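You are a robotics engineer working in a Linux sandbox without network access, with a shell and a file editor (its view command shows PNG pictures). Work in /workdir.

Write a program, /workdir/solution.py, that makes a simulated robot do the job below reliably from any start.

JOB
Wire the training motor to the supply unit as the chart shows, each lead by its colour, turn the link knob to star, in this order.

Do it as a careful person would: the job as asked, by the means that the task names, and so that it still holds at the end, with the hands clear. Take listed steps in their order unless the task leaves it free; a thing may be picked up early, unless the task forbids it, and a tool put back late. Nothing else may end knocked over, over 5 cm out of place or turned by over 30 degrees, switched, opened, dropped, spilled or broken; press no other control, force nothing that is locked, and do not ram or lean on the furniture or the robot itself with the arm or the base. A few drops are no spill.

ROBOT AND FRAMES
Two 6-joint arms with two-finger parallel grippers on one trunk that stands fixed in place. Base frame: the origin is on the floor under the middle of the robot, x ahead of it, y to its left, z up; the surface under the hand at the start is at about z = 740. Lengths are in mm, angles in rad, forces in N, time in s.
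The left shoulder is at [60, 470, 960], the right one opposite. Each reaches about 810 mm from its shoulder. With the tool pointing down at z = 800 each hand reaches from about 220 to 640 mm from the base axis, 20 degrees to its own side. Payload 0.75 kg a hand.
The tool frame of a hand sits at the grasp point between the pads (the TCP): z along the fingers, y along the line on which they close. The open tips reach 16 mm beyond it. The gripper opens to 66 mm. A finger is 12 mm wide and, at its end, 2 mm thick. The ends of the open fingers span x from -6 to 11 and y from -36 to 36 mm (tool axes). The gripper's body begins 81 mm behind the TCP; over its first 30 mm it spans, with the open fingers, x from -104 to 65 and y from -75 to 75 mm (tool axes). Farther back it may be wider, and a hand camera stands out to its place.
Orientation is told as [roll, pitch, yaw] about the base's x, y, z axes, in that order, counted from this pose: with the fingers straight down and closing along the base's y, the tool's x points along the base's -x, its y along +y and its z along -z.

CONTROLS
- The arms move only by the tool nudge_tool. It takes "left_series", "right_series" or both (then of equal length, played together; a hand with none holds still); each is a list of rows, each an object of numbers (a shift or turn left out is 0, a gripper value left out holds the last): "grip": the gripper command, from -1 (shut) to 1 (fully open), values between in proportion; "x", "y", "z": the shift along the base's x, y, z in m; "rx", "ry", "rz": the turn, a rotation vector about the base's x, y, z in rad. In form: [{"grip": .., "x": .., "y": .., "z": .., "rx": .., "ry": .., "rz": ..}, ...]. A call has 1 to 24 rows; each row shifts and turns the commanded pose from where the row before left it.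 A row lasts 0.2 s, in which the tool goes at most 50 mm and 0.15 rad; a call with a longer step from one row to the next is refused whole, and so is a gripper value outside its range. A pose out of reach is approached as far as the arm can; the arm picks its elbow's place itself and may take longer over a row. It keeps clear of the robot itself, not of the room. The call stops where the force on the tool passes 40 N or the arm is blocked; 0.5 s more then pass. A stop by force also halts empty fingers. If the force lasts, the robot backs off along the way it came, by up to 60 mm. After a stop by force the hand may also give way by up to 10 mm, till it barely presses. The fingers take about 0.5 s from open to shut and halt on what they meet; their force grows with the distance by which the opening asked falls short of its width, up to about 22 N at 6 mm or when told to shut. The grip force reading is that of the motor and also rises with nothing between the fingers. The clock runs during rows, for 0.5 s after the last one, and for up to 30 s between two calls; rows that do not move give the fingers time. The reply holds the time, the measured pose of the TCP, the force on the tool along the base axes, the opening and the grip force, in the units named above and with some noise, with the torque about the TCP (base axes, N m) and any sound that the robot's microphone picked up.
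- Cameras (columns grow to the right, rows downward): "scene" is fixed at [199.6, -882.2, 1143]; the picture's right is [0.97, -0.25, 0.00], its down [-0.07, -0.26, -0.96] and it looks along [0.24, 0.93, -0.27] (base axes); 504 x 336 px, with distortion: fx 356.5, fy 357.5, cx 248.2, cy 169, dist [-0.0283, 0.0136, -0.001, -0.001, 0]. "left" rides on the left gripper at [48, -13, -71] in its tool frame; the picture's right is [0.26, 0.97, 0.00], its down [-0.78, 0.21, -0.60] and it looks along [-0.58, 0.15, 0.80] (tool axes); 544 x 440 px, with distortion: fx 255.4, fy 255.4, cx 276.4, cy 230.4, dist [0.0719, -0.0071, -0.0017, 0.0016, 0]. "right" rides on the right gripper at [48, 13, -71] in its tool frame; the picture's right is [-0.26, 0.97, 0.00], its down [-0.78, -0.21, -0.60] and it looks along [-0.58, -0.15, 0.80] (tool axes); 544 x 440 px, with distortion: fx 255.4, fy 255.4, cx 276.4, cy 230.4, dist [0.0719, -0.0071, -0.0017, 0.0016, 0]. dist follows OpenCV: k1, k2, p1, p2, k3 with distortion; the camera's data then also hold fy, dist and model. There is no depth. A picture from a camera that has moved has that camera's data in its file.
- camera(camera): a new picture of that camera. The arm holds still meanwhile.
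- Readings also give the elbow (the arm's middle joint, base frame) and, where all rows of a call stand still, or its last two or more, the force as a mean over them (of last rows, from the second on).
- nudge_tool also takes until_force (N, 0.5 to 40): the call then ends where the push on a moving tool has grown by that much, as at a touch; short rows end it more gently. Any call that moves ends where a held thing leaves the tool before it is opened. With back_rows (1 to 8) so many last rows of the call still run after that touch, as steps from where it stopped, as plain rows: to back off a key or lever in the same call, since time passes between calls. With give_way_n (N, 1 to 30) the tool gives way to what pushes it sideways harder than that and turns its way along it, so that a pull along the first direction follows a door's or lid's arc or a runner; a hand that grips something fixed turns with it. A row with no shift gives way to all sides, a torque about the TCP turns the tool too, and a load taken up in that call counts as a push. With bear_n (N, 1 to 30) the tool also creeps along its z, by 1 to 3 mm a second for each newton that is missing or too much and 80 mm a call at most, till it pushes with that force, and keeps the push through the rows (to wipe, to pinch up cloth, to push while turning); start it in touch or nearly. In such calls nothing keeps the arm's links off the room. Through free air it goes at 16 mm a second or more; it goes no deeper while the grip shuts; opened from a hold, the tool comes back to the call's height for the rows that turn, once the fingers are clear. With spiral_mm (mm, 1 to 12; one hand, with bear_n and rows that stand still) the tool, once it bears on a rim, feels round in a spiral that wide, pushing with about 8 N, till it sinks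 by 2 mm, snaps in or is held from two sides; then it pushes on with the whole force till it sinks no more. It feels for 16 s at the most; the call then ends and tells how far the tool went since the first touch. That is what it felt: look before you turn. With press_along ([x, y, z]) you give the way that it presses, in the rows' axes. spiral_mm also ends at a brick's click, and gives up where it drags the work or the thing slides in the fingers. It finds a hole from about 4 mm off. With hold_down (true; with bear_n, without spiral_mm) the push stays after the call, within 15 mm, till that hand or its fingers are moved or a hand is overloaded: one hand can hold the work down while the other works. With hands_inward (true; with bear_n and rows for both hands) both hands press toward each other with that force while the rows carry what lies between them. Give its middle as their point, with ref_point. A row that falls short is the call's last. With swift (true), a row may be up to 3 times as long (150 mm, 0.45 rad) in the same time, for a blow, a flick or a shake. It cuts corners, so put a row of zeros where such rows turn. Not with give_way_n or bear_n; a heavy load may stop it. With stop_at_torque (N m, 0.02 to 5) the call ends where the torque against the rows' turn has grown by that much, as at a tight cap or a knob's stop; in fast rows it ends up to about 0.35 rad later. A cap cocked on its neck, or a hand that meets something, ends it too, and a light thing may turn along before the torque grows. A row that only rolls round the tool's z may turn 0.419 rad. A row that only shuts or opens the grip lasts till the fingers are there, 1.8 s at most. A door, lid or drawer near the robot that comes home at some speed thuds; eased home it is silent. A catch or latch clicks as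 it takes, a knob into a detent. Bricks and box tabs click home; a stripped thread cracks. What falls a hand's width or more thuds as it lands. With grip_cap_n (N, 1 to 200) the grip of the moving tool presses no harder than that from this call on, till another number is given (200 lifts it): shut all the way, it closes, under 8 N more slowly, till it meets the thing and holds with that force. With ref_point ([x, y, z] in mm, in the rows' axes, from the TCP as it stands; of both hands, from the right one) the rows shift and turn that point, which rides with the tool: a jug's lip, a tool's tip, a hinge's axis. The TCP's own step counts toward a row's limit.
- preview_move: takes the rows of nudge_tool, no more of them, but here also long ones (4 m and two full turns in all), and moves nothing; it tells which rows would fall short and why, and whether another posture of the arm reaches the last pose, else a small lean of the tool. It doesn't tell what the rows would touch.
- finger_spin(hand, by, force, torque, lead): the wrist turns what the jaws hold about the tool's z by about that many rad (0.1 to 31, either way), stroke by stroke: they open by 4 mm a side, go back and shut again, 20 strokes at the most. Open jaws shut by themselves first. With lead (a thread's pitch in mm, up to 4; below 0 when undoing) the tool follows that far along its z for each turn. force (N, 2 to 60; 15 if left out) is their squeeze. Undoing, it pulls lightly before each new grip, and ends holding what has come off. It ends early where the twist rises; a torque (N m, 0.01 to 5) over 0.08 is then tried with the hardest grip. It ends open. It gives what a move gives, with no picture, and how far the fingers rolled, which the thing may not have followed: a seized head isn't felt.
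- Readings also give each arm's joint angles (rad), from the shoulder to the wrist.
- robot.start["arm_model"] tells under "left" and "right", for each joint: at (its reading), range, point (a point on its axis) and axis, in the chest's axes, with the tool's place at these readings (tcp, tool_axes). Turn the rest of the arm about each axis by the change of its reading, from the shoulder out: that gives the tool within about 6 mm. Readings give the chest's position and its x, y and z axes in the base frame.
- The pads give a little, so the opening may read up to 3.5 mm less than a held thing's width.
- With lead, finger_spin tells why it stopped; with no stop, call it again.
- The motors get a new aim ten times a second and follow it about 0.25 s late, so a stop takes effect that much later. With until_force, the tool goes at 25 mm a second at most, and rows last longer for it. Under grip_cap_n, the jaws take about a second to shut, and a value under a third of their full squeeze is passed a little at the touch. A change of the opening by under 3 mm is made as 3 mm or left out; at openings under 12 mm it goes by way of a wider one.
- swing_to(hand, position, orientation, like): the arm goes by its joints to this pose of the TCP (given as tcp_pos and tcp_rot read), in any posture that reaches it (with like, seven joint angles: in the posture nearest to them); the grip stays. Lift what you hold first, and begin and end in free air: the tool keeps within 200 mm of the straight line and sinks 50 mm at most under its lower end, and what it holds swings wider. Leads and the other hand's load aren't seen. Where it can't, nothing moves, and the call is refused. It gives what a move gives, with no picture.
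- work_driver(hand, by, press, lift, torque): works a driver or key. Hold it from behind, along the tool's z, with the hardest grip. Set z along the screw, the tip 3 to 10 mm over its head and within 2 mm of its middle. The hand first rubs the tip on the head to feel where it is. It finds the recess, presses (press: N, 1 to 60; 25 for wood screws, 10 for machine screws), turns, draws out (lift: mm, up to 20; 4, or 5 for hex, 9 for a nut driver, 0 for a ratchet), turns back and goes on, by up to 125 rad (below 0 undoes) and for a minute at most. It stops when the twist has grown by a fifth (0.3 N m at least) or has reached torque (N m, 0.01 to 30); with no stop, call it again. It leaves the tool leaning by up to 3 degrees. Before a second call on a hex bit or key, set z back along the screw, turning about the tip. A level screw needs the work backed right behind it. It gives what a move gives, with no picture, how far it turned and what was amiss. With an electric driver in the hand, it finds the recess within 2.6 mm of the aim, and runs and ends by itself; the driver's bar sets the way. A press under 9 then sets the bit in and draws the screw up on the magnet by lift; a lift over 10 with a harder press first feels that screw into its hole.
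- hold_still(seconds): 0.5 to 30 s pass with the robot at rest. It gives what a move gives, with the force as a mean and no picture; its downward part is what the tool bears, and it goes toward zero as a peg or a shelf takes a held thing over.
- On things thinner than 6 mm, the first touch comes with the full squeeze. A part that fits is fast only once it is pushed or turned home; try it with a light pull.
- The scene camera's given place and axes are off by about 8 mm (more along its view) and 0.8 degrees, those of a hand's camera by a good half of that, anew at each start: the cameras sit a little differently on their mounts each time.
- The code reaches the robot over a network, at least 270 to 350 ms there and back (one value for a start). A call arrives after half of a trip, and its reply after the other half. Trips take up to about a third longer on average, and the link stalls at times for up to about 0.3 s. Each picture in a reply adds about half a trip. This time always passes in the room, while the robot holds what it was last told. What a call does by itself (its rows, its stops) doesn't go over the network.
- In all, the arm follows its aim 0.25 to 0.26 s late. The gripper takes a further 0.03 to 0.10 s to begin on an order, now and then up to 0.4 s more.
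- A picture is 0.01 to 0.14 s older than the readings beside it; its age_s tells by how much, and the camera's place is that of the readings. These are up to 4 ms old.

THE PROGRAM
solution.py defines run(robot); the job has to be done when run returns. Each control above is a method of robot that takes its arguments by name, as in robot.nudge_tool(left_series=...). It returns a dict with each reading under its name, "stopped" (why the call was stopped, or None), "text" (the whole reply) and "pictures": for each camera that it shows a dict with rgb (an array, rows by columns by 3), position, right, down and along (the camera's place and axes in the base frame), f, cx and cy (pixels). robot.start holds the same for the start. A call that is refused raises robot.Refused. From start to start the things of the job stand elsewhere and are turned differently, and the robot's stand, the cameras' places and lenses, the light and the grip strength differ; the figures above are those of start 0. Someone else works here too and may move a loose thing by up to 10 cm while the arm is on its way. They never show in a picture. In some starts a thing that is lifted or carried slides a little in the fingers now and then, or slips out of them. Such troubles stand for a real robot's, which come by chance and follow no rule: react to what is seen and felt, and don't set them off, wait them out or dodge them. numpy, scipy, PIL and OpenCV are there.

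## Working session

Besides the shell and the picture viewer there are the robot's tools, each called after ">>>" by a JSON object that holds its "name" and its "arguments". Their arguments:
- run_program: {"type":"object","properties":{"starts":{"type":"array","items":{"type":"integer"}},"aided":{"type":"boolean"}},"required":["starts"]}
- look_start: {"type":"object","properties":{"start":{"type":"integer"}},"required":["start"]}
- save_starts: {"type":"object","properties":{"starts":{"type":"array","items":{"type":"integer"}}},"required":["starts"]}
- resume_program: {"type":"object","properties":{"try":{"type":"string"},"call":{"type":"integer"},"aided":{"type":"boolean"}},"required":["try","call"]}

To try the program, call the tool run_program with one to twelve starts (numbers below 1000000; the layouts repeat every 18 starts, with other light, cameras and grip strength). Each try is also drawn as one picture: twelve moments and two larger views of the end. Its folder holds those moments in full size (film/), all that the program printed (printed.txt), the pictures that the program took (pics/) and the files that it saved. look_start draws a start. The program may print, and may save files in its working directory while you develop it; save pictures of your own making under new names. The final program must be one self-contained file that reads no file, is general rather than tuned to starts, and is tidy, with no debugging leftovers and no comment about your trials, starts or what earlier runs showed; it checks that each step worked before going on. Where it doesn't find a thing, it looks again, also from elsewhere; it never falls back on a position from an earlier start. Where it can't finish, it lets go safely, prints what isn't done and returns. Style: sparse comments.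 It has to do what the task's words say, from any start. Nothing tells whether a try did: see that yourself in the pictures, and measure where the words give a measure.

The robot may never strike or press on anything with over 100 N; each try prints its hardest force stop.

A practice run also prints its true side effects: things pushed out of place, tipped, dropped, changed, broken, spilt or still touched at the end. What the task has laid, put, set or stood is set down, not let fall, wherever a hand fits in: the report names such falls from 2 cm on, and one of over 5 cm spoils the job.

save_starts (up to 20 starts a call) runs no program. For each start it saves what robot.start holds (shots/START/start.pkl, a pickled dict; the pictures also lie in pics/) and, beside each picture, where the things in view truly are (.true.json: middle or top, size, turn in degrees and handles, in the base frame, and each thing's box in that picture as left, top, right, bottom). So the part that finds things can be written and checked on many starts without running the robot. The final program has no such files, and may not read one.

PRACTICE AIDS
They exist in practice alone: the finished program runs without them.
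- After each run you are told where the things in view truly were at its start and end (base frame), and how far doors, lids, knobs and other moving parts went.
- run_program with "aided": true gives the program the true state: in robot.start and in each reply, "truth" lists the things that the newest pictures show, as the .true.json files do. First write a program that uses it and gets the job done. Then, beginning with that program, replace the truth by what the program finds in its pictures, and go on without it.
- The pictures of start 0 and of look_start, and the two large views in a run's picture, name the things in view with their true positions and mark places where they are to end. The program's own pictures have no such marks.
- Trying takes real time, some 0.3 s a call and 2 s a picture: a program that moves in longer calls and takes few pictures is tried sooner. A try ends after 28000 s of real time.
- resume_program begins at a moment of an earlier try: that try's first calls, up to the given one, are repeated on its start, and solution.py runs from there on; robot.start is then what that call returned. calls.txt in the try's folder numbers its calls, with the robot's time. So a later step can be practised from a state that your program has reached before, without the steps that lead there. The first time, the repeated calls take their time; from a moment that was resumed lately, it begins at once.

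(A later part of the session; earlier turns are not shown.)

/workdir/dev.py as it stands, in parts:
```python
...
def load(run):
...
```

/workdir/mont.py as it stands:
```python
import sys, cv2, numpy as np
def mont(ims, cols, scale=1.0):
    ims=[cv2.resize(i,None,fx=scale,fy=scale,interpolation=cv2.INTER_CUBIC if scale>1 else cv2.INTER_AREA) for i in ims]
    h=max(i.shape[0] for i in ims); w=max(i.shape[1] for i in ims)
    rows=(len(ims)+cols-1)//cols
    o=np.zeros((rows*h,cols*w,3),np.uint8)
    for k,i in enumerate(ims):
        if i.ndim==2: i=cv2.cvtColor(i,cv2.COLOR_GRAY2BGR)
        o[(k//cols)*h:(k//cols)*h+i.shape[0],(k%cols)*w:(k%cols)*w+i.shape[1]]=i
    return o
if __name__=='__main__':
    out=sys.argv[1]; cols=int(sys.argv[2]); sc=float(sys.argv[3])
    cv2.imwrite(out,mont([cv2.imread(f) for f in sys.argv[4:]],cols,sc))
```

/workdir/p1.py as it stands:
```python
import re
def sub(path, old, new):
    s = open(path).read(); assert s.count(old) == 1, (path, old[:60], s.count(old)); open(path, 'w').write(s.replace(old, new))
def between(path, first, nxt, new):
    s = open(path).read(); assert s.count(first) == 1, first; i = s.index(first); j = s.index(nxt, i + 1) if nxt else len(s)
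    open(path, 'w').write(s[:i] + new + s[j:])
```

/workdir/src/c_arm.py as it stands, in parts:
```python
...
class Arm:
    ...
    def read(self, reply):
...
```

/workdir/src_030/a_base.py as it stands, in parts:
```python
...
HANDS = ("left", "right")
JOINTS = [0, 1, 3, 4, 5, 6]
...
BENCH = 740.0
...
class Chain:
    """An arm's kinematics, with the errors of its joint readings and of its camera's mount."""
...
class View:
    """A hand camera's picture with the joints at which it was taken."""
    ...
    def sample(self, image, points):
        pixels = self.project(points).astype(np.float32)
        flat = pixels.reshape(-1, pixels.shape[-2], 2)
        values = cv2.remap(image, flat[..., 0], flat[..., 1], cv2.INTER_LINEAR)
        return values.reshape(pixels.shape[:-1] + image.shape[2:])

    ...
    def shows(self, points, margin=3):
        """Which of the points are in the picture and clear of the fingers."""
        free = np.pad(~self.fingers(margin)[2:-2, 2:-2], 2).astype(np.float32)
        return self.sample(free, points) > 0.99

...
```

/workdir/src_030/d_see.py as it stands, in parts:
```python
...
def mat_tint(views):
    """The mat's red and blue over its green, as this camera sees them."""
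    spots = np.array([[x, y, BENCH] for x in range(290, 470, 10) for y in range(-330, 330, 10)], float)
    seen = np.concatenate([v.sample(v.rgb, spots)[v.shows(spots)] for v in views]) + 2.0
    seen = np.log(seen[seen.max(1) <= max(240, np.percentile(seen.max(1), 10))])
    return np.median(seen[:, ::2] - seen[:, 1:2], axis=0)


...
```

View /workdir/v/a.png

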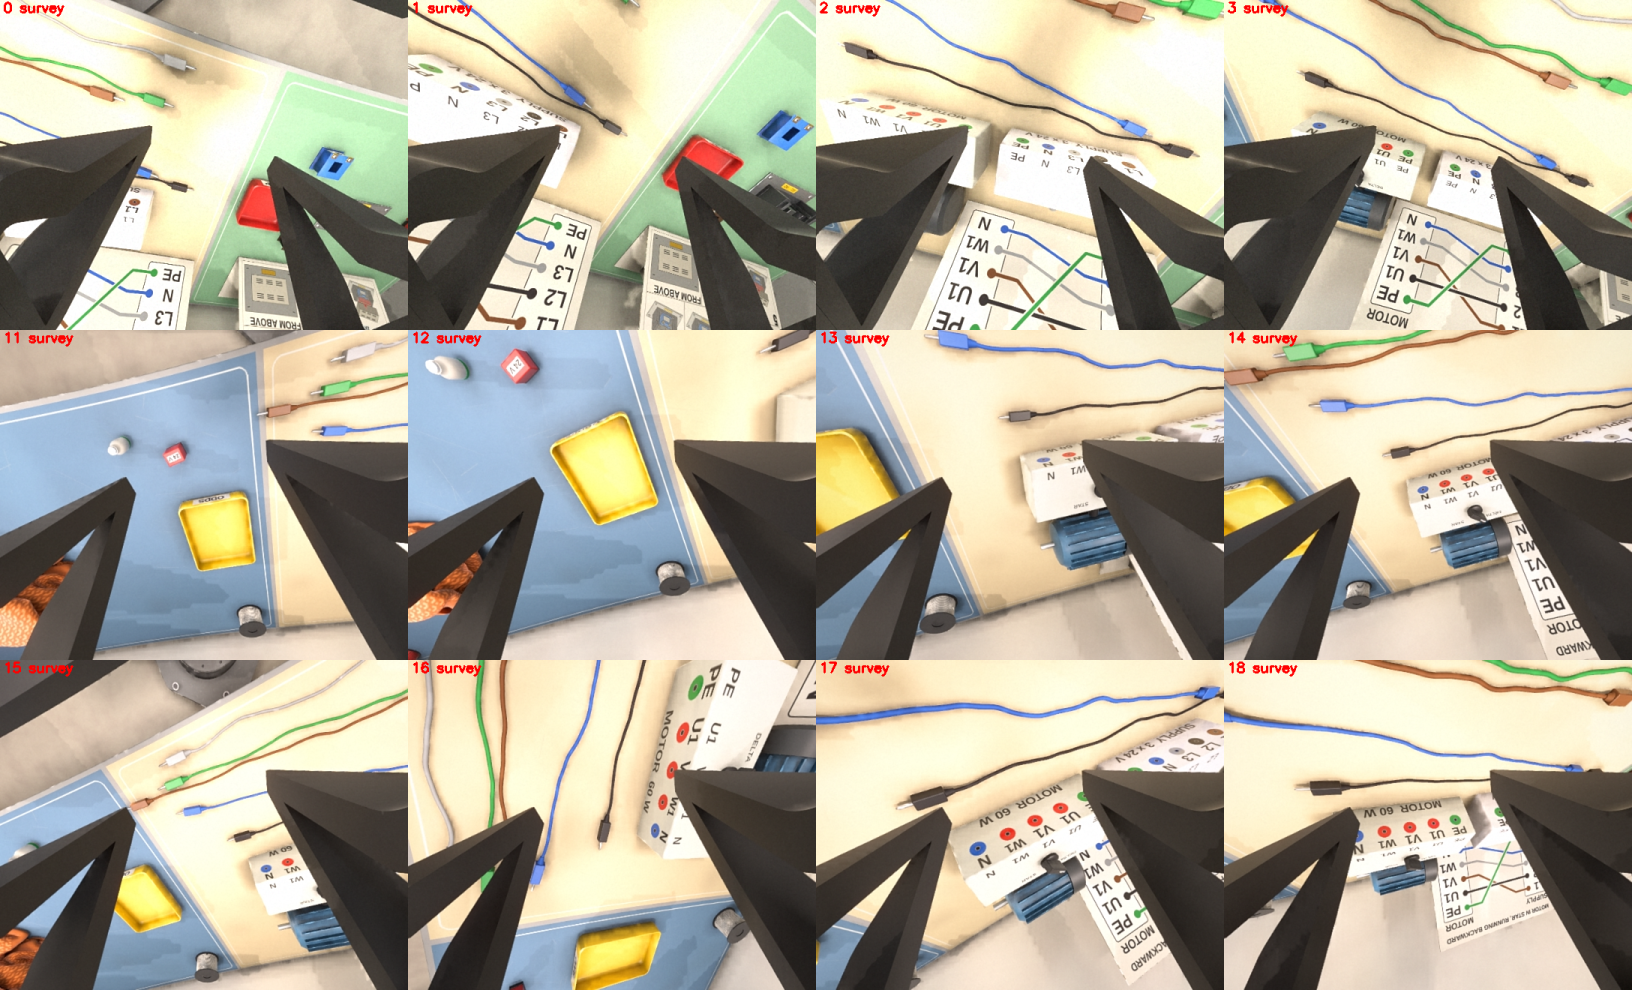

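```bash
cd /workdir && ls runs | grep -E "^0(1|2|3)" | awk -F_ '{print $2}' | sort -u | tr '\n' ' '; df -h /workdir | tail -1; ls shots | head -50 | tr '\n' ' '; cat > t72.py <<'E'
exec(open('dev.py').read())
import os
seen={}
for d in sorted(glob.glob('runs/0[123]*_start*')):
    if os.path.exists(d+'/log.pkl') and os.path.exists(d+'/log.txt') and '[62]' in open(d+'/log.txt').read() and 'view 0 survey' in open(d+'/log.txt').read(): seen[int(d.split('start')[1])]=d[5:]
out={}
for s,run in sorted(seen.items()):
    D,V=load(run)
    for h in HANDS:
        W=[v for v in V[:22] if v.hand==h]
        old=mat_tint(W)
        spots = np.array([[x, y, BENCH] for x in range(290, 470, 5) for y in range(-200, 200, 5)], float)
        px = np.concatenate([v.sample(v.rgb, spots)[v.shows(spots)] for v in W]) + 2.0
        L=np.log(px); T=L[:,::2]-L[:,1:2]; ok=(px.max(1)<=245); warm=(T[:,0]-T[:,1]>0.05)&(np.abs(T[:,0]-0.12)<0.15)&(px[:,1]>70)
        fing=np.concatenate([v.rgb[v.finger_distance==0] for v in W]); fing=np.median(np.log(fing[(fing.max(1)<110)]+2.0)[:,::2]-np.log(fing[(fing.max(1)<110)]+2.0)[:,1:2],axis=0)
        print(run,h[0],old,'unburnt %.2f'%ok.mean(),'warm %.2f'%(ok&warm).mean(),np.median(T[ok&warm],axis=0),'finger',fing,old-fing,np.median(px,axis=0))
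E
python t72.py
```

```text
start0 start1 start10 start11 start12 start13 start14 start15 start16 start17 start19 start2 start20 start22 start23 start25 start28 start3 start32 start33 start34 start35 start36 start37 start39 start4 start40 start42 start44 start45 start47 start48 start49 start5 start6 start7 start8 start9 /dev/vda        252G  7.9G   74G  10% /
0 1 10 11 12 13 14 15 16 17 2 3 4 5 6 7 8 9 021_start0 l [ 0.12 -0.21] unburnt 0.79 warm 0.64 [ 0.13 -0.21] finger [ 0.1 -0.1] [ 0.02 -0.11] [218. 193. 160.]
021_start0 r [ 0.12 -0.23] unburnt 0.93 warm 0.79 [ 0.12 -0.23] finger [ 0.12 -0.14] [ 0.  -0.1] [223. 197. 158.]
027_start1 l [ 0.13 -0.25] unburnt 1.00 warm 0.93 [ 0.13 -0.25] finger [ 0.08 -0.13] [ 0.04 -0.11] [193. 170. 133.]
027_start1 r [ 0.17 -0.25] unburnt 1.00 warm 0.94 [ 0.17 -0.25] finger [ 0.14 -0.14] [ 0.03 -0.11] [204. 172. 135.]
021_start2 l [ 0.16 -0.29] unburnt 1.00 warm 0.90 [ 0.17 -0.29] finger [ 0.14 -0.21] [ 0.02 -0.08] [209. 178. 134.]
021_start2 r [ 0.15 -0.3 ] unburnt 0.99 warm 0.90 [ 0.15 -0.3 ] finger [ 0.13 -0.21] [ 0.02 -0.09] [216. 186. 139.]
027_start3 l [ 0.09 -0.24] unburnt 1.00 warm 0.88 [ 0.1  -0.24] finger [ 0.05 -0.13] [ 0.05 -0.1 ] [205. 186. 149.]
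027_start3 r [ 0.1  -0.25] unburnt 0.98 warm 0.86 [ 0.09 -0.25] finger [ 0.06 -0.15] [ 0.03 -0.1 ] [216. 197. 154.]
027_start4 l [ 0.16 -0.23] unburnt 0.68 warm 0.59 [ 0.16 -0.23] finger [ 0.14 -0.13] [ 0.03 -0.1 ] [235. 204. 164.]
027_start4 r [ 0.09 -0.19] unburnt 0.58 warm 0.48 [ 0.09 -0.19] finger [ 0.06 -0.07] [ 0.03 -0.12] [239. 225. 190.]
027_start5 l [ 0.13 -0.25] unburnt 0.92 warm 0.79 [ 0.13 -0.25] finger [ 0.09 -0.15] [ 0.04 -0.1 ] [208. 184. 147.]
027_start5 r [ 0.11 -0.23] unburnt 1.00 warm 0.82 [ 0.11 -0.23] finger [ 0.07 -0.12] [ 0.04 -0.11] [184. 165. 133.]
027_start6 l [ 0.14 -0.3 ] unburnt 0.84 warm 0.74 [ 0.14 -0.3 ] finger [ 0.1  -0.19] [ 0.04 -0.1 ] [214. 185. 142.]
027_start6 r [ 0.14 -0.29] unburnt 1.00 warm 0.87 [ 0.14 -0.29] finger [ 0.1  -0.19] [ 0.04 -0.1 ] [182. 159. 121.]
021_start7 l [-0.02 -0.14] unburnt 0.59 warm 0.48 [-0.02 -0.15] finger [-0.09 -0.02] [ 0.07 -0.12] [235. 239. 209.]
021_start7 r [ 0.12 -0.24] unburnt 1.00 warm 0.92 [ 0.11 -0.24] finger [ 0.1  -0.14] [ 0.02 -0.09] [220. 196. 156.]
021_start8 l [ 0.08 -0.22] unburnt 0.99 warm 0.85 [ 0.08 -0.22] finger [ 0.02 -0.1 ] [ 0.06 -0.12] [194. 179. 146.]
021_start8 r [ 0.14 -0.25] unburnt 1.00 warm 0.87 [ 0.14 -0.25] finger [ 0.11 -0.13] [ 0.04 -0.11] [178. 154. 122.]
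027_start9 l [ 0.1  -0.21] unburnt 1.00 warm 0.87 [ 0.1  -0.21] finger [ 0.03 -0.09] [ 0.06 -0.12] [181. 164. 137.]
027_start9 r [ 0.09 -0.19] unburnt 1.00 warm 0.83 [ 0.09 -0.19] finger [ 0.04 -0.05] [ 0.05 -0.13] [195. 178. 149.]
021_start10 l [ 0.14 -0.25] unburnt 0.94 warm 0.82 [ 0.14 -0.25] finger [ 0.11 -0.16] [ 0.03 -0.09] [218. 189. 150.]
021_start10 r [ 0.09 -0.22] unburnt 1.00 warm 0.87 [ 0.1  -0.22] finger [ 0.05 -0.1 ] [ 0.04 -0.11] [186. 169. 137.]
021_start11 l [ 0.12 -0.23] unburnt 0.87 warm 0.79 [ 0.12 -0.23] finger [ 0.08 -0.1 ] [ 0.04 -0.13] [224. 199. 159.]
021_start11 r [ 0.1  -0.23] unburnt 0.71 warm 0.62 [ 0.1  -0.23] finger [ 0.06 -0.09] [ 0.04 -0.13] [235. 213. 170.]
027_start12 l [ 0.18 -0.3 ] unburnt 0.31 warm 0.23 [ 0.18 -0.29] finger [ 0.16 -0.2 ] [ 0.02 -0.09] [256. 228. 174.]
027_start12 r [ 0.08 -0.24] unburnt 0.93 warm 0.83 [ 0.09 -0.24] finger [ 0.11 -0.16] [-0.02 -0.08] [224. 205. 162.]
021_start13 l [ 0.09 -0.22] unburnt 0.83 warm 0.71 [ 0.1  -0.22] finger [ 0.05 -0.12] [ 0.04 -0.1 ] [219. 200. 164.]
021_start13 r [ 0.09 -0.21] unburnt 0.28 warm 0.18 [ 0.11 -0.21] finger [ 0.07 -0.11] [ 0.02 -0.1 ] [256. 243. 200.]
027_start14 l [ 0.13 -0.28] unburnt 1.00 warm 0.87 [ 0.13 -0.28] finger [ 0.11 -0.19] [ 0.02 -0.09] [208. 182. 139.]
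027_start14 r [ 0.11 -0.26] unburnt 0.89 warm 0.81 [ 0.11 -0.26] finger [ 0.09 -0.17] [ 0.02 -0.09] [221. 199. 154.]
027_start15 l [ 0.09 -0.25] unburnt 0.61 warm 0.51 [ 0.08 -0.25] finger [ 0.08 -0.16] [ 0.01 -0.08] [241. 228. 185.]
027_start15 r [ 0.08 -0.25] unburnt 0.57 warm 0.47 [ 0.08 -0.24] finger [ 0.12 -0.19] [-0.04 -0.06] [242. 224. 178.]
021_start16 l [ 0.14 -0.28] unburnt 0.98 warm 0.88 [ 0.14 -0.28] finger [ 0.12 -0.19] [ 0.03 -0.09] [209. 181. 139.]
021_start16 r [ 0.12 -0.27] unburnt 0.98 warm 0.83 [ 0.12 -0.27] finger [ 0.1  -0.17] [ 0.03 -0.1 ] [214. 189. 146.]
027_start17 l [ 0.12 -0.23] unburnt 0.56 warm 0.49 [ 0.12 -0.23] finger [ 0.06 -0.11] [ 0.06 -0.12] [240. 213. 171.]
027_start17 r [ 0.08 -0.17] unburnt 0.76 warm 0.69 [ 0.08 -0.18] finger [ 0.03 -0.04] [ 0.05 -0.14] [220. 203. 171.]
030_start19 l [ 0.13 -0.27] unburnt 0.38 warm 0.30 [ 0.13 -0.26] finger [ 0.1  -0.15] [ 0.03 -0.11] [255. 230. 178.]
030_start19 r [ 0.11 -0.25] unburnt 0.36 warm 0.29 [ 0.11 -0.25] finger [ 0.08 -0.14] [ 0.03 -0.11] [255. 232. 181.]
030_start20 l [ 0.08 -0.22] unburnt 0.49 warm 0.36 [ 0.09 -0.23] finger [ 0.04 -0.12] [ 0.04 -0.1 ] [246. 228. 183.]
030_start20 r [ 0.11 -0.23] unburnt 0.64 warm 0.55 [ 0.11 -0.23] finger [ 0.09 -0.13] [ 0.02 -0.1 ] [239. 216. 173.]
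030_start22 l [ 0.15 -0.26] unburnt 0.81 warm 0.70 [ 0.15 -0.26] finger [ 0.12 -0.17] [ 0.03 -0.09] [220. 191. 150.]
030_start22 r [ 0.13 -0.25] unburnt 0.92 warm 0.80 [ 0.13 -0.24] finger [ 0.11 -0.14] [ 0.02 -0.1 ] [221. 194. 153.]
030_start23 l [ 0.08 -0.2 ] unburnt 1.00 warm 0.87 [ 0.08 -0.21] finger [ 0.03 -0.08] [ 0.06 -0.12] [184. 171. 142.]
030_start23 r [ 0.09 -0.18] unburnt 1.00 warm 0.85 [ 0.09 -0.18] finger [ 0.04 -0.05] [ 0.05 -0.13] [194. 177. 150.]
030_start25 l [ 0.08 -0.2 ] unburnt 0.96 warm 0.87 [ 0.09 -0.2 ] finger [ 0.04 -0.09] [ 0.04 -0.11] [205. 189. 156.]
030_start25 r [ 0.12 -0.23] unburnt 0.65 warm 0.56 [ 0.12 -0.23] finger [ 0.1  -0.13] [ 0.03 -0.1 ] [240.  213.5 170. ]
030_start28 l [ 0.11 -0.24] unburnt 0.99 warm 0.88 [ 0.11 -0.24] finger [ 0.06 -0.13] [ 0.05 -0.11] [207. 185. 148.]
030_start28 r [ 0.12 -0.23] unburnt 1.00 warm 0.88 [ 0.12 -0.23] finger [ 0.08 -0.11] [ 0.04 -0.12] [205. 181. 144.]
030_start32 l [ 0.   -0.18] unburnt 0.77 warm 0.68 [ 0.01 -0.18] finger [-0.03 -0.08] [ 0.03 -0.1 ] [233. 232. 196.]
030_start32 r [ 0.1  -0.26] unburnt 0.22 warm 0.17 [ 0.11 -0.25] finger [ 0.09 -0.16] [ 0.01 -0.09] [257. 242. 192.]
030_start33 l [ 0.06 -0.2 ] unburnt 0.98 warm 0.86 [ 0.07 -0.2 ] finger [ 0.02 -0.09] [ 0.04 -0.11] [206. 193. 162.]
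030_start33 r [ 0.07 -0.21] unburnt 0.89 warm 0.74 [ 0.06 -0.21] finger [ 0.03 -0.1 ] [ 0.04 -0.11] [224. 210. 172.]
030_start34 l [ 0.16 -0.23] unburnt 0.59 warm 0.49 [ 0.16 -0.23] finger [ 0.13 -0.14] [ 0.03 -0.09] [235. 201. 163.]
030_start34 r [ 0.07 -0.19] unburnt 0.42 warm 0.32 [ 0.07 -0.18] finger [ 0.04 -0.09] [ 0.03 -0.1 ] [249. 237. 202.]
030_start35 l [ 0.11 -0.2 ] unburnt 1.00 warm 0.92 [ 0.11 -0.2 ] finger [ 0.07 -0.07] [ 0.04 -0.13] [183. 163. 135.]
030_start35 r [ 0.1  -0.22] unburnt 0.98 warm 0.90 [ 0.1  -0.22] finger [ 0.07 -0.09] [ 0.04 -0.13] [216. 195. 157.]
032_start36 l [ 0.02 -0.18] unburnt 0.81 warm 0.63 [ 0.03 -0.19] finger [-0.04 -0.06] [ 0.07 -0.12] [208. 204. 172.]
032_start36 r [ 0.15 -0.25] unburnt 0.82 warm 0.68 [ 0.15 -0.25] finger [ 0.13 -0.14] [ 0.02 -0.11] [233. 201. 158.]
032_start37 l [ 0.14 -0.21] unburnt 0.50 warm 0.41 [ 0.14 -0.21] finger [ 0.1  -0.08] [ 0.04 -0.13] [246. 215. 176.]
032_start37 r [ 0.05 -0.15] unburnt 0.42 warm 0.32 [ 0.05 -0.15] finger [ 0.   -0.03] [ 0.05 -0.12] [249. 244. 213.]
032_start39 l [ 0.1  -0.21] unburnt 1.00 warm 0.90 [ 0.1  -0.21] finger [ 0.1  -0.12] [ 0.01 -0.09] [217. 195. 159.]
032_start39 r [ 0.1  -0.18] unburnt 0.31 warm 0.21 [ 0.1  -0.18] finger [ 0.07 -0.07] [ 0.03 -0.11] [256. 245. 208.]
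032_start40 l [ 0.09 -0.21] unburnt 1.00 warm 0.87 [ 0.1  -0.21] finger [ 0.04 -0.08] [ 0.06 -0.13] [162. 147. 120.]
032_start40 r [ 0.03 -0.16] unburnt 1.00 warm 0.88 [ 0.03 -0.16] finger [-0.03 -0.02] [ 0.06 -0.14] [187. 181. 155.]
032_start42 l [ 0.08 -0.17] unburnt 1.00 warm 0.80 [ 0.08 -0.17] finger [ 0.02 -0.03] [ 0.06 -0.14] [184. 171. 148.]
032_start42 r [ 0.05 -0.17] unburnt 0.99 warm 0.82 [ 0.05 -0.17] finger [ 0.   -0.04] [ 0.05 -0.13] [210. 201. 173.]
032_start44 l [ 0.12 -0.25] unburnt 1.00 warm 0.86 [ 0.13 -0.25] finger [ 0.1  -0.15] [ 0.03 -0.1 ] [201. 177. 140.]
032_start44 r [ 0.1  -0.24] unburnt 1.00 warm 0.86 [ 0.1  -0.24] finger [ 0.06 -0.13] [ 0.04 -0.11] [209. 189. 149.]
032_start45 l [ 0.09 -0.21] unburnt 0.53 warm 0.36 [ 0.1  -0.22] finger [ 0.03 -0.1 ] [ 0.06 -0.11] [240. 218. 181.]
032_start45 r [ 0.06 -0.21] unburnt 1.00 warm 0.82 [ 0.06 -0.21] finger [ 0.   -0.09] [ 0.06 -0.12] [190. 179. 148.]
032_start47 l [ 0.13 -0.23] unburnt 1.00 warm 0.90 [ 0.13 -0.24] finger [ 0.09 -0.13] [ 0.04 -0.11] [188. 166. 132.]
032_start47 r [ 0.11 -0.23] unburnt 0.99 warm 0.87 [ 0.11 -0.23] finger [ 0.07 -0.11] [ 0.03 -0.12] [213. 191. 152.]
032_start48 l [ 0.1  -0.23] unburnt 0.17 warm 0.10 [ 0.11 -0.23] finger [ 0.07 -0.12] [ 0.03 -0.12] [256. 255. 218.]
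032_start48 r [-0.   -0.03] unburnt 0.17 warm 0.09 [ 0.12 -0.14] finger [ 0.11 -0.1 ] [-0.11  0.06] [256. 249. 216.]
032_start49 l [ 0.14 -0.24] unburnt 0.97 warm 0.87 [ 0.14 -0.24] finger [ 0.1  -0.13] [ 0.04 -0.1 ] [211. 184. 147.]
032_start49 r [ 0.1  -0.21] unburnt 1.00 warm 0.88 [ 0.1  -0.21] finger [ 0.05 -0.09] [ 0.05 -0.11] [212. 192. 157.]
```

>>> {"name": "save_starts", "arguments": {"starts": [100,101,102,103,104,105,106,107,108,109,110,111,112,113,114,115,116,117,118,119]}}

```text
shots/100: start.pkl, pics/000_scene.true.json, pics/000_right.true.json, pics/000_left.true.json
shots/101: start.pkl, pics/000_scene.true.json, pics/000_right.true.json, pics/000_left.true.json
shots/102: start.pkl, pics/000_scene.true.json, pics/000_right.true.json, pics/000_left.true.json
shots/103: start.pkl, pics/000_scene.true.json, pics/000_right.true.json, pics/000_left.true.json
shots/104: start.pkl, pics/000_scene.true.json, pics/000_right.true.json, pics/000_left.true.json
shots/105: start.pkl, pics/000_scene.true.json, pics/000_right.true.json, pics/000_left.true.json
shots/106: start.pkl, pics/000_scene.true.json, pics/000_right.true.json, pics/000_left.true.json
shots/107: start.pkl, pics/000_scene.true.json, pics/000_right.true.json, pics/000_left.true.json
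shots/108: start.pkl, pics/000_scene.true.json, pics/000_right.true.json, pics/000_left.true.json
shots/109: start.pkl, pics/000_scene.true.json, pics/000_right.true.json, pics/000_left.true.json
shots/110: start.pkl, pics/000_scene.true.json, pics/000_right.true.json, pics/000_left.true.json
shots/111: start.pkl, pics/000_scene.true.json, pics/000_right.true.json, pics/000_left.true.json
shots/112: start.pkl, pics/000_scene.true.json, pics/000_right.true.json, pics/000_left.true.json
shots/113: start.pkl, pics/000_scene.true.json, pics/000_right.true.json, pics/000_left.true.json
shots/114: start.pkl, pics/000_scene.true.json, pics/000_right.true.json, pics/000_left.true.json
shots/115: start.pkl, pics/000_scene.true.json, pics/000_right.true.json, pics/000_left.true.json
shots/116: start.pkl, pics/000_scene.true.json, pics/000_right.true.json, pics/000_left.true.json
shots/117: start.pkl, pics/000_scene.true.json, pics/000_right.true.json, pics/000_left.true.json
shots/118: start.pkl, pics/000_scene.true.json, pics/000_right.true.json, pics/000_left.true.json
shots/119: start.pkl, pics/000_scene.true.json, pics/000_right.true.json, pics/000_left.true.json
```

```bash
cd /workdir; python - <<'E'
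from p1 import *
between('src/d_see.py','def mat_tint(','@functools.lru_cache(maxsize=3)','''def tints(pixels):
    """Red and blue over green."""
    log = np.log(pixels + 2.0)
    return log[:, ::2] - log[:, 1:2]


def mat_tint(views):
    """The mat's tint as this camera sees it; it is a little warmer than that of the fingers."""
    fingers = np.concatenate([v.rgb[v.fingers(0)][::9] for v in views])
    guess = np.median(tints(fingers[fingers.max(1) < 110]), axis=0) + [0.035, -0.105]
    spots = np.array([[x, y, BENCH] for x in range(290, 470, 5) for y in range(-250, 250, 5)], float)
    seen = np.concatenate([v.sample(v.rgb, spots)[v.shows(spots)] for v in views])
    seen = tints(seen[seen.max(1) < 242])
    return np.median([*seen[np.abs(seen - guess).max(1) < 0.07], *[guess] * 100], axis=0)


''')
E
cat > t73.py <<'E'
exec(open('dev.py').read())
for run in sys.argv[1:]:
    D,V=load(run); S=D['states'][max(D['states'])]
    print(run,[(mat_tint([v for v in V[:22] if v.hand==h]),S['arms'][h=='right']['tint']) for h in HANDS])
E
python t73.py 032_start48 027_start15 027_start12 032_start36 021_start7 030_start32; cat t52.py t53.py
```

```text
032_start48 [(array([ 0.12, -0.24]), array([ 0.09, -0.24])), (array([ 0.14, -0.2 ]), array([-0.13,  0.13]))]
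027_start15 [(array([ 0.1 , -0.26]), array([ 0.09, -0.25])), (array([ 0.11, -0.27]), array([ 0.08, -0.25]))]
027_start12 [(array([ 0.18, -0.3 ]), array([ 0.18, -0.3 ])), (array([ 0.09, -0.25]), array([ 0.08, -0.24]))]
032_start36 [(array([ 0.03, -0.18]), array([ 0.02, -0.18])), (array([ 0.15, -0.25]), array([ 0.15, -0.25]))]
021_start7 [(array([-0.02, -0.15]), array([-0.02, -0.14])), (array([ 0.12, -0.24]), array([ 0.12, -0.24]))]
030_start32 [(array([ 0.01, -0.18]), array([ 0.  , -0.18])), (array([ 0.11, -0.26]), array([ 0.1 , -0.25]))]
exec(open('t35.py').read().split("if __name__")[0])
from multiprocessing import Pool
def note(*a): pass
def one(run):
    D,V=load(run); groups=[]; out=[]
    for v in V:
        if v.tag in('survey','sockets'):
            if groups and v.call-groups[-1][-1].call<6: groups[-1].append(v)
            else: groups.append([v])
    for g in groups:
        later=[c for c in D['states'] if c>=g[-1].call]
        if not later: continue
        _,V2,job=job_at(run,min(later)); W=[v for v in V2 if g[0].call<=v.call<=g[-1].call]
        for v in W: v.chain.error=job.arms[v.hand=='right'].chain.error; v.update()
        m=BenchMap(W,job.solids(4),(190,-560),(640,560),job.bench([400,0])+7.5); line=''
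        for col in COLOURS:
            T=[np.array(t['centre']) for c in D['calls'][g[0].call:g[-1].call] for t in c[2].get('truth',[]) if t['name']==col+' plug' and t['centre'][2]<775]
            F=job.plugs_in(W,m,col) if job.open_sockets(col) else []
            ok=[bool(T) and min(np.linalg.norm(p.at([8,0,0])-t) for t in T)<14 for p in F]
            real=[p.score for p,k in zip(F,ok) if k]; false=[p.score for p,k in zip(F,ok) if not k]
            if len(real)<len(job.open_sockets(col)): line+=f' MISSING {col}{T[-1:]}{V.index(g[0])}:{V.index(g[-1])}'
            if real and min(real)<1.35: line+=f' {col} {min(real):.2f}'
            if false and max(false)>1.0: line+=f' {col}X{max(false):.2f}{[p for p,k in zip(F,ok) if not k][0].place[:2].astype(int)}'
        out.append(f'[{g[-1].call}]{line}')
    return run+' '+' | '.join(out)
if __name__=='__main__':
    with Pool(2) as P:
        for l in P.imap(one,[d.split('/')[1] for a in sys.argv[1:] for d in sorted(glob.glob(f'runs/{a}_start*'))]): print(l)
exec(open('t35.py').read().split("if __name__")[0])
def note(*a): pass
ims=[]
for run in sys.argv[1:]:
    D,V=load(run); call=min(D['states']); D,V,job=job_at(run,call)
    W=[v for v in V if v.tag in('survey','sockets') and v.call<=call]
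    for v in W: v.chain.error=job.arms[v.hand=='right'].chain.error; v.update()
    m=BenchMap(W,job.solids(4),(190,-560),(640,560),job.bench([400,0])+7.5); im=draw_map(m); line=''
    for col in COLOURS:
        for k,p in enumerate(job.plugs_in(W,m,col)):
            c=m.follow_cord(p); line+=f' {col[:3]}{p.score:.2f}/{len(c)}'
            for _,x,a in c: cv2.circle(im,tuple(((x-m.low)/m.CELL).round().astype(int)[::-1].tolist()),1,(0,0,255),-1)
            cv2.circle(im,tuple(((p.place[:2]-m.low)/m.CELL).round().astype(int)[::-1].tolist()),16,(255,0,255) if k<2 else (0,0,255),1)
    print(run,line); ims.append(im)
cv2.imwrite('v/a.png',mont(ims,2,1))
```

>>> {"name": "save_starts", "arguments": {"starts": [120,121,122,123,124,125,126,127,128,129,130,131,132,133,134,135,136,137,138,139]}}

```text
shots/120: start.pkl, pics/000_scene.true.json, pics/000_right.true.json, pics/000_left.true.json
shots/121: start.pkl, pics/000_scene.true.json, pics/000_right.true.json, pics/000_left.true.json
shots/122: start.pkl, pics/000_scene.true.json, pics/000_right.true.json, pics/000_left.true.json
shots/123: start.pkl, pics/000_scene.true.json, pics/000_right.true.json, pics/000_left.true.json
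shots/124: start.pkl, pics/000_scene.true.json, pics/000_right.true.json, pics/000_left.true.json
shots/125: start.pkl, pics/000_scene.true.json, pics/000_right.true.json, pics/000_left.true.json
shots/126: start.pkl, pics/000_scene.true.json, pics/000_right.true.json, pics/000_left.true.json
shots/127: start.pkl, pics/000_scene.true.json, pics/000_right.true.json, pics/000_left.true.json
shots/128: start.pkl, pics/000_scene.true.json, pics/000_right.true.json, pics/000_left.true.json
shots/129: start.pkl, pics/000_scene.true.json, pics/000_right.true.json, pics/000_left.true.json
shots/130: start.pkl, pics/000_scene.true.json, pics/000_right.true.json, pics/000_left.true.json
shots/131: start.pkl, pics/000_scene.true.json, pics/000_right.true.json, pics/000_left.true.json
shots/132: start.pkl, pics/000_scene.true.json, pics/000_right.true.json, pics/000_left.true.json
shots/133: start.pkl, pics/000_scene.true.json, pics/000_right.true.json, pics/000_left.true.json
shots/134: start.pkl, pics/000_scene.true.json, pics/000_right.true.json, pics/000_left.true.json
shots/135: start.pkl, pics/000_scene.true.json, pics/000_right.true.json, pics/000_left.true.json
shots/136: start.pkl, pics/000_scene.true.json, pics/000_right.true.json, pics/000_left.true.json
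shots/137: start.pkl, pics/000_scene.true.json, pics/000_right.true.json, pics/000_left.true.json
shots/138: start.pkl, pics/000_scene.true.json, pics/000_right.true.json, pics/000_left.true.json
shots/139: start.pkl, pics/000_scene.true.json, pics/000_right.true.json, pics/000_left.true.json
```

>>> {"name": "save_starts", "arguments": {"starts": [140,141,142,143,144,145,146,147,148,149,150,151,152,153,154,155,156,157,158,159]}}

```text
shots/140: start.pkl, pics/000_scene.true.json, pics/000_right.true.json, pics/000_left.true.json
shots/141: start.pkl, pics/000_scene.true.json, pics/000_right.true.json, pics/000_left.true.json
shots/142: start.pkl, pics/000_scene.true.json, pics/000_right.true.json, pics/000_left.true.json
shots/143: start.pkl, pics/000_scene.true.json, pics/000_right.true.json, pics/000_left.true.json
shots/144: start.pkl, pics/000_scene.true.json, pics/000_right.true.json, pics/000_left.true.json
shots/145: start.pkl, pics/000_scene.true.json, pics/000_right.true.json, pics/000_left.true.json
shots/146: start.pkl, pics/000_scene.true.json, pics/000_right.true.json, pics/000_left.true.json
shots/147: start.pkl, pics/000_scene.true.json, pics/000_right.true.json, pics/000_left.true.json
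shots/148: start.pkl, pics/000_scene.true.json, pics/000_right.true.json, pics/000_left.true.json
shots/149: start.pkl, pics/000_scene.true.json, pics/000_right.true.json, pics/000_left.true.json
shots/150: start.pkl, pics/000_scene.true.json, pics/000_right.true.json, pics/000_left.true.json
shots/151: start.pkl, pics/000_scene.true.json, pics/000_right.true.json, pics/000_left.true.json
shots/152: start.pkl, pics/000_scene.true.json, pics/000_right.true.json, pics/000_left.true.json
shots/153: start.pkl, pics/000_scene.true.json, pics/000_right.true.json, pics/000_left.true.json
shots/154: start.pkl, pics/000_scene.true.json, pics/000_right.true.json, pics/000_left.true.json
shots/155: start.pkl, pics/000_scene.true.json, pics/000_right.true.json, pics/000_left.true.json
shots/156: start.pkl, pics/000_scene.true.json, pics/000_right.true.json, pics/000_left.true.json
shots/157: start.pkl, pics/000_scene.true.json, pics/000_right.true.json, pics/000_left.true.json
shots/158: start.pkl, pics/000_scene.true.json, pics/000_right.true.json, pics/000_left.true.json
shots/159: start.pkl, pics/000_scene.true.json, pics/000_right.true.json, pics/000_left.true.json
```

>>> {"name": "save_starts", "arguments": {"starts": [160,161,162,163,164,165,166,167,168,169,170,171,172,173,174,175,176,177,178,179]}}

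```text
shots/160: start.pkl, pics/000_scene.true.json, pics/000_right.true.json, pics/000_left.true.json
shots/161: start.pkl, pics/000_scene.true.json, pics/000_right.true.json, pics/000_left.true.json
shots/162: start.pkl, pics/000_scene.true.json, pics/000_right.true.json, pics/000_left.true.json
shots/163: start.pkl, pics/000_scene.true.json, pics/000_right.true.json, pics/000_left.true.json
shots/164: start.pkl, pics/000_scene.true.json, pics/000_right.true.json, pics/000_left.true.json
shots/165: start.pkl, pics/000_scene.true.json, pics/000_right.true.json, pics/000_left.true.json
shots/166: start.pkl, pics/000_scene.true.json, pics/000_right.true.json, pics/000_left.true.json
shots/167: start.pkl, pics/000_scene.true.json, pics/000_right.true.json, pics/000_left.true.json
shots/168: start.pkl, pics/000_scene.true.json, pics/000_right.true.json, pics/000_left.true.json
shots/169: start.pkl, pics/000_scene.true.json, pics/000_right.true.json, pics/000_left.true.json
shots/170: start.pkl, pics/000_scene.true.json, pics/000_right.true.json, pics/000_left.true.json
shots/171: start.pkl, pics/000_scene.true.json, pics/000_right.true.json, pics/000_left.true.json
shots/172: start.pkl, pics/000_scene.true.json, pics/000_right.true.json, pics/000_left.true.json
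shots/173: start.pkl, pics/000_scene.true.json, pics/000_right.true.json, pics/000_left.true.json
shots/174: start.pkl, pics/000_scene.true.json, pics/000_right.true.json, pics/000_left.true.json
shots/175: start.pkl, pics/000_scene.true.json, pics/000_right.true.json, pics/000_left.true.json
shots/176: start.pkl, pics/000_scene.true.json, pics/000_right.true.json, pics/000_left.true.json
shots/177: start.pkl, pics/000_scene.true.json, pics/000_right.true.json, pics/000_left.true.json
shots/178: start.pkl, pics/000_scene.true.json, pics/000_right.true.json, pics/000_left.true.json
shots/179: start.pkl, pics/000_scene.true.json, pics/000_right.true.json, pics/000_left.true.json
```

>>> {"name": "save_starts", "arguments": {"starts": [180,181,182,183,184,185,186,187,188,189,190,191,192,193,194,195,196,197,198,199]}}

```text
shots/180: start.pkl, pics/000_scene.true.json, pics/000_right.true.json, pics/000_left.true.json
shots/181: start.pkl, pics/000_scene.true.json, pics/000_right.true.json, pics/000_left.true.json
shots/182: start.pkl, pics/000_scene.true.json, pics/000_right.true.json, pics/000_left.true.json
shots/183: start.pkl, pics/000_scene.true.json, pics/000_right.true.json, pics/000_left.true.json
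shots/184: start.pkl, pics/000_scene.true.json, pics/000_right.true.json, pics/000_left.true.json
shots/185: start.pkl, pics/000_scene.true.json, pics/000_right.true.json, pics/000_left.true.json
shots/186: start.pkl, pics/000_scene.true.json, pics/000_right.true.json, pics/000_left.true.json
shots/187: start.pkl, pics/000_scene.true.json, pics/000_right.true.json, pics/000_left.true.json
shots/188: start.pkl, pics/000_scene.true.json, pics/000_right.true.json, pics/000_left.true.json
shots/189: start.pkl, pics/000_scene.true.json, pics/000_right.true.json, pics/000_left.true.json
shots/190: start.pkl, pics/000_scene.true.json, pics/000_right.true.json, pics/000_left.true.json
shots/191: start.pkl, pics/000_scene.true.json, pics/000_right.true.json, pics/000_left.true.json
shots/192: start.pkl, pics/000_scene.true.json, pics/000_right.true.json, pics/000_left.true.json
shots/193: start.pkl, pics/000_scene.true.json, pics/000_right.true.json, pics/000_left.true.json
shots/194: start.pkl, pics/000_scene.true.json, pics/000_right.true.json, pics/000_left.true.json
shots/195: start.pkl, pics/000_scene.true.json, pics/000_right.true.json, pics/000_left.true.json
shots/196: start.pkl, pics/000_scene.true.json, pics/000_right.true.json, pics/000_left.true.json
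shots/197: start.pkl, pics/000_scene.true.json, pics/000_right.true.json, pics/000_left.true.json
shots/198: start.pkl, pics/000_scene.true.json, pics/000_right.true.json, pics/000_left.true.json
shots/199: start.pkl, pics/000_scene.true.json, pics/000_right.true.json, pics/000_left.true.json
```

```bash
cd /workdir; cat > t74.py <<'E'
exec(open('dev.py').read())
R=[]
def stats(s,S):
    for h in HANDS:
        ch=Chain(S,h); v=View(S['pictures'][h],ch,np.array(S[h+'_joint angles'])[JOINTS],66)
        spots = np.array([[x, y, BENCH] for x in range(260, 500, 5) for y in range(-200, 200, 5)], float)
        px=v.sample(v.rgb, spots)[v.shows(spots)].astype(float)
        f=v.rgb[v.fingers(0)]; f=f[f.max(1)<110]
        g=v.rgb.astype(np.float32).mean(2); hp=g-cv2.GaussianBlur(g,(0,0),1.5); noise=1.48*np.median(np.abs(hp[v.fingers(0)]))
        gr=np.hypot(*np.gradient(g)); sharp=np.percentile(gr,99.7)/np.percentile(g,90)
        R.append((s,h[0],np.median(px[:,1]) if len(px) else np.nan,np.median(px[:,2]) if len(px) else np.nan,np.median(f[:,1]),*np.median(tints(f),axis=0),noise,sharp))
for s in range(100,200): stats(s,pickle.load(open(f'shots/{s}/start.pkl','rb')))
for r in ('032_start48','032_start40','030_start32','021_start7','032_start42','027_start12'): stats(int(r.split('start')[1]),pickle.load(open(f'runs/{r}/log.pkl','rb'))['start'])
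for k,n in enumerate(['matG','matB','fingG','fr','fb','noise','sharp']):
    Q=sorted([r for r in R if r[2+k]==r[2+k]],key=lambda r:r[2+k]); print(n,'low',[f'{r[0]}{r[1]}:{r[2+k]:.2f}' for r in Q[:6]],'med %.2f'%Q[len(Q)//2][2+k],'high',[f'{r[0]}{r[1]}:{r[2+k]:.2f}' for r in Q[::-1][:9]])
for r in R[-12:]: print(r[:2],np.array(r[2:]))
E
python t74.py
```

```text
matG low ['131l:129.00', '131r:144.00', '178l:145.00', '107r:146.00', '198r:146.00', '167l:148.00'] med 188.00 high ['132l:254.00', '48l:250.00', '132r:249.00', '169l:247.00', '134l:243.00', '48r:240.00', '134r:240.00', '148r:238.00', '127l:237.00']
matB low ['131l:97.00', '174l:107.00', '198r:110.00', '173l:113.00', '131r:115.00', '167l:115.00'] med 154.00 high ['132l:210.00', '130r:208.00', '48l:204.00', '132r:204.00', '100r:203.00', '134r:202.00', '129r:202.00', '48r:200.50', '117r:199.00']
fingG low ['109l:20.00', '124l:22.00', '131l:22.00', '178l:22.00', '108l:24.00', '109r:24.00'] med 34.00 high ['118r:58.00', '48r:52.00', '148r:51.00', '132l:50.00', '161r:49.00', '48l:48.00', '163r:48.00', '134r:47.00', '114r:47.00']
fr low ['129l:-0.11', '150l:-0.11', '7l:-0.11', '182l:-0.07', '162r:-0.06', '183r:-0.06'] med 0.05 high ['174l:0.25', '131l:0.24', '133l:0.19', '110l:0.18', '127r:0.17', '164l:0.16', '175r:0.15', '169r:0.15', '12l:0.15']
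fb low ['174l:-0.25', '122l:-0.21', '175l:-0.21', '131l:-0.20', '147r:-0.20', '169r:-0.20'] med -0.10 high ['129l:0.07', '185r:0.03', '130r:0.02', '42r:0.00', '7l:0.00', '40r:0.00', '194r:0.00', '194l:0.00', '182l:0.00']
noise low ['170r:0.68', '194r:0.70', '161r:0.71', '102r:0.71', '167r:0.72', '157l:0.72'] med 1.32 high ['155l:2.66', '149r:2.62', '120l:2.58', '189l:2.56', '165l:2.51', '121l:2.50', '171l:2.46', '113l:2.45', '124l:2.44']
sharp low ['109r:0.23', '117l:0.24', '119l:0.24', '156l:0.24', '150r:0.24', '181l:0.24'] med 0.36 high ['182r:0.55', '190l:0.52', '198l:0.52', '40l:0.51', '124l:0.51', '108r:0.51', '125l:0.51', '145r:0.50', '196l:0.50']
(48, 'l') [250.   204.    48.     0.07  -0.11   2.38   0.41]
(48, 'r') [240.   200.5   52.     0.1   -0.08   1.23   0.36]
(40, 'l') [161.   133.    33.     0.03  -0.06   1.97   0.51]
(40, 'r') [183.   157.    40.    -0.05   0.     1.85   0.41]
(32, 'l') [216.   180.    35.    -0.03  -0.05   1.26   0.38]
(32, 'r') [232.   181.    39.     0.08  -0.15   0.74   0.31]
(7, 'l') [221.   193.    36.    -0.11   0.     1.12   0.26]
(7, 'r') [175.   139.    27.     0.09  -0.13   1.72   0.35]
(42, 'l') [171.   145.    29.     0.03  -0.03   1.32   0.37]
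(42, 'r') [219.   187.    43.    -0.02   0.     0.87   0.46]
(12, 'l') [212.   161.    34.     0.15  -0.2    1.54   0.37]
(12, 'r') [189.   148.    35.     0.1   -0.16   0.88   0.39]
```

```bash
cd /workdir && cat t62.py | head -30; for s in 36 37 40 47 48 49; do echo == $s; grep -n -B12 -A3 "MISSED$" runs/032_start$s/log.txt | grep -E "hold|ring|in -1.5|push|felt|MISSED|SEATED" | cut -c1-150; done
```

```text
import glob,re,sys,numpy as np
np.set_printoptions(precision=1,suppress=True,linewidth=200)
first=[];rows=[]
for d in sorted(sum((glob.glob(f'runs/{r}_*') for r in sys.argv[1:]),[])):
    L=open(d+'/log.txt').read().splitlines(); cur=[]
    for i,l in enumerate(L):
        m=re.match(r'\[(\d+)\]   in (\S+) \[(.*?)\]',l)
        if m: cur.append((float(m[2]),np.array(m[3].split(),float)))
        elif cur and 'push' in l:
            first.append(np.linalg.norm(cur[0][1])); 
            nxt=next(x for x in L[i:] if re.search('MISSED|SEATED|NOSNAP',x))
            if len(cur)>4 or 'MISSED' in nxt: print(d[5:],l[:6],[c[1] for c in cur if c[0]<3.5],nxt[:14])
            rows.append((len(cur)>4,'MISSED' in nxt)); cur=[]
print(np.percentile(first,[50,90,99]),np.sort(first)[-5:]); r=np.array(rows); print(len(r),r.sum(0))
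== 36
119-[176] hold 11.8 1.0 [-0.42  0.25  0.59] 0.89 T[482 164 791] e[ 0.2 -1.1 -0.9]
120-[176] ring [-0.   -0.17  0.38] roll 0.0 473.53
124-[180]   in -1.5 [-0.16  0.08 -0.35] T[504 170 789] t88
125-[181]   push 5 0 0 [0. 0.] [3.72 1.84 0.54] [-6.3  0.7  0.1]  T[506 172 791] t88
126-[182]   push 9 0 0 [0. 0.] [4.   1.79 0.46] [-15.7   3.8   1.2]  T[506 172 791] t88
127-[183]   push 12 0 0 [0. 0.] [3.96 1.86 0.46] [-18.4   5.2  -0.2]  T[506 172 791] t88
128:[184] MISSED
130-[185] felt 12.82 1.5 T[515 170 789] t86 stopped in row 2 (left hand): it sank and bears again, or is held from two sides; the commanded pose is no
131-[186]   push 5 0 0 [0. 0.] [13.94  0.04 -1.79] [-5.1 -1.3  3.3]  T[516 170 789] t87
145-[207] hold 11.8 1.0 [ 0.49 -0.31  0.76] 0.84 T[487 205 790] e[-0.8 -0.8  0.5]
146-[207] ring [0.   0.06 0.34] roll -0.0 450.56
150-[211]   in -1.5 [-0.19 -1.02  0.08] T[505 209 788] t90
151-[212]   push 5 0 0 [0. 0.] [ 3.29 -0.36 -0.04] [-7.3  1.5 -0.1]  T[507 209 789] t91
152-[213]   push 9 0 0 [0. 0.] [ 3.4  -0.27 -0.08] [-12.8   3.    0.4]  T[507 209 789] t90
153-[214]   push 12 0 0 [0. 0.] [ 3.47 -0.37 -0.16] [-16.8   4.2  -1.2]  T[507 210 789] t90
154:[215] MISSED
156-[216] felt 13.16 1.41 T[517 210 788] t90 stopped in row 2 (left hand): it sank and bears again, or is held from two sides; the commanded pose is n
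157-[217]   push 5 0 0 [0. 0.] [13.57 -0.3  -1.26] [-9.4  1.3  1.6]  T[517 210 788] t90
== 37
320-[447] hold 11.9 1.0 [3.   0.34 0.18] 0.8 T[ 487 -240  790] e[ 5.  -4.1 -2.3]
321-[447] ring [-0.    0.16  0.19] roll -0.0 431.41
325-[451]   in -1.5 [-0.95  0.18 -0.21] T[ 504 -250  788] t91
326-[452]   push 5 0 0 [0. 0.] [ 3.03 -0.69  0.03] [-10.   -1.4   0.4]  T[ 507 -251  789] t91
327-[453]   push 9 0 0 [0. 0.] [ 3.41 -0.48 -0.35] [-13.2  -0.6  -0.8]  T[ 507 -251  789] t91
328-[454]   push 12 0 0 [0. 0.] [ 3.82 -0.35 -0.71] [-16.8  -1.4  -1.6]  T[ 507 -250  789] t91
329:[455] MISSED
331-[456] felt 12.99 1.66 T[ 517 -250  788] t90 stopped in row 2 (right hand): it sank and bears again, or is held from two sides; the commanded pose 
332-[457]   push 5 0 0 [0. 0.] [13.76  0.04 -1.68] [-10.2  -2.1   1. ]  T[ 517 -250  788] t90
== 40
96-[146] hold 11.8 0.93 [-0.48  0.39  1.75] 0.69 T[435  24 786] e[-1.5 -5.2  1. ]
97-[146] ring [-0.   -0.12  0.3 ] roll -3.0 539.37
101-[150]   in -1.5 [-0.91 -0.01 -0.38] T[455  31 786] t89
102-[151]   push 5 0 0 [0. 0.] [ 1.5   1.37 -1.3 ] [-12.6   9.6   2.3]  T[456  32 786] t89
103-[152]   push 9 0 0 [0. 0.] [ 1.41  1.41 -1.27] [-17.3   8.2   2.2]  T[456  32 786] t89
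104-[153]   push 12 0 0 [0. 0.] [ 1.52  1.5  -1.32] [-20.9   9.7   0.7]  T[456  32 786] t89
105:[154] MISSED
107-[155] felt 10.95 0.61 T[465  30 789] t88 stopped in row 2 (left hand): it sank and bears again, or is held from two sides; the commanded pose is n
108-[156]   push 5 0 0 [0. 0.] [12.85 -0.79  0.45] [-2.1 -5.8  2.6]  T[467  30 788] t89
== 47
87-[131] hold 12.0 1.0 [0.09 0.54 2.89] 1.86 T[486 225 788] e[-9.7  8.3  0.3]
88-[131] ring [-0.    0.12 -0.43] roll -0.0 426.89
92-[135]   in -1.5 [-0.24  0.38 -1.28] T[506 230 785] t90
93-[136]   push 5 0 0 [0. 0.] [ 1.19  0.88 -2.08] [-13.8   5.3   2.4]  T[506 230 785] t90
94-[137]   push 9 0 0 [0. 0.] [ 1.54  0.89 -1.97] [-12.   0.   5.]  T[506 230 785] t90
95-[138]   push 12 0 0 [0. 0.] [ 1.54  1.06 -1.99] [-20.2   4.7   1.3]  T[506 230 785] t90
96:[139] MISSED
98-[140] felt 12.21 0.42 T[517 230 788] t90 stopped in row 2 (left hand): it sank and bears again, or is held from two sides; the commanded pose is no
99-[141]   push 5 0 0 [0. 0.] [13.44  0.88 -0.37] [-9.1  0.8  7.7]  T[518 230 788] t91
121-[176] hold 12.0 0.62 [0.46 0.17 1.52] -1.82 T[484 263 793] e[-8.   8.6 -4.8]
122-[176] ring [-0.    0.    0.02] roll 0.0 406.82
126-[180]   in -1.5 [ 0.66 -0.11  0.3 ] T[505 269 792] t94
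127-[181]   push 5 0 0 [0. 0.] [ 3.14 -0.18 -0.18] [-9.4  2.6  1.9]  T[506 269 792] t94
128-[182]   push 9 0 0 [0. 0.] [ 3.43  0.23 -0.14] [-18.2   4.9   2.4]  T[506 269 792] t93
129-[183]   push 12 0 0 [0. 0.] [ 3.51  0.55 -0.02] [-20.    2.8   2.7]  T[506 269 792] t94
130:[184] MISSED
131-[185] felt 12.53 6.06 T[510 266 793] t122 None
132-[185] MISSED again 12.53 6.06
== 48
99-[162]   in -1.5 [-0.76 -0.9  -1.69] T[506 -20 784] t87
103-[166]   in -1.5 [-0.79  2.06  2.62] T[506 -17 788] t87
107-[170]   in -1.5 [-0.88  0.02  0.7 ] T[506 -20 786] t87
108-[171]   push 5 0 0 [0. 0.] [ 0.48  0.37 -0.59] [-17.6 -12.3   1.3]  T[506 -19 786] t87
109-[172]   push 9 0 0 [0. 0.] [ 0.59  0.36 -0.68] [-17.9  -9.3   3. ]  T[506 -19 786] t87
110-[173]   push 12 0 0 [0. 0.] [ 0.67  0.53 -0.82] [-23.  -10.8   2.8]  T[506 -19 786] t87
111:[174] MISSED
113-[175] felt 1.28 14.48 T[506  -9 785] t86 stopped in row 2 (right hand): the force on the tool passed its limit at 40 N (the readings are from afte
114-[175] MISSED again 1.28 14.48
== 49
108-[168] hold 12.0 0.86 [ 2.3  -0.1   3.99] 3.35 T[487  25 788] e[ 5.4 -0.8  1.7]
109-[168] ring [ 0.    0.25 -0.05] roll -18.0 539.65
113-[172]   in -1.5 [-0.26 -0.35 -0.07] T[505  29 786] t87
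114-[173]   push 5 0 0 [0. 0.] [ 1.6  -0.41 -1.14] [-7.7  3.3  3.2]  T[506  30 786] t87
115-[174]   push 9 0 0 [0. 0.] [ 1.75 -0.64 -1.22] [-10.8   0.2   2. ]  T[506  30 786] t87
116-[175]   push 12 0 0 [0. 0.] [ 1.8  -0.63 -1.33] [-11.6  -0.3  -0.1]  T[506  30 786] t87
117:[176] MISSED
119-[177] felt 25.12 16.69 T[518  23 795] t32 stopped in row 2 (left hand): it sank and bears again, or is held from two sides; the commanded pose is 
120-[177] MISSED again 25.12 16.69
```

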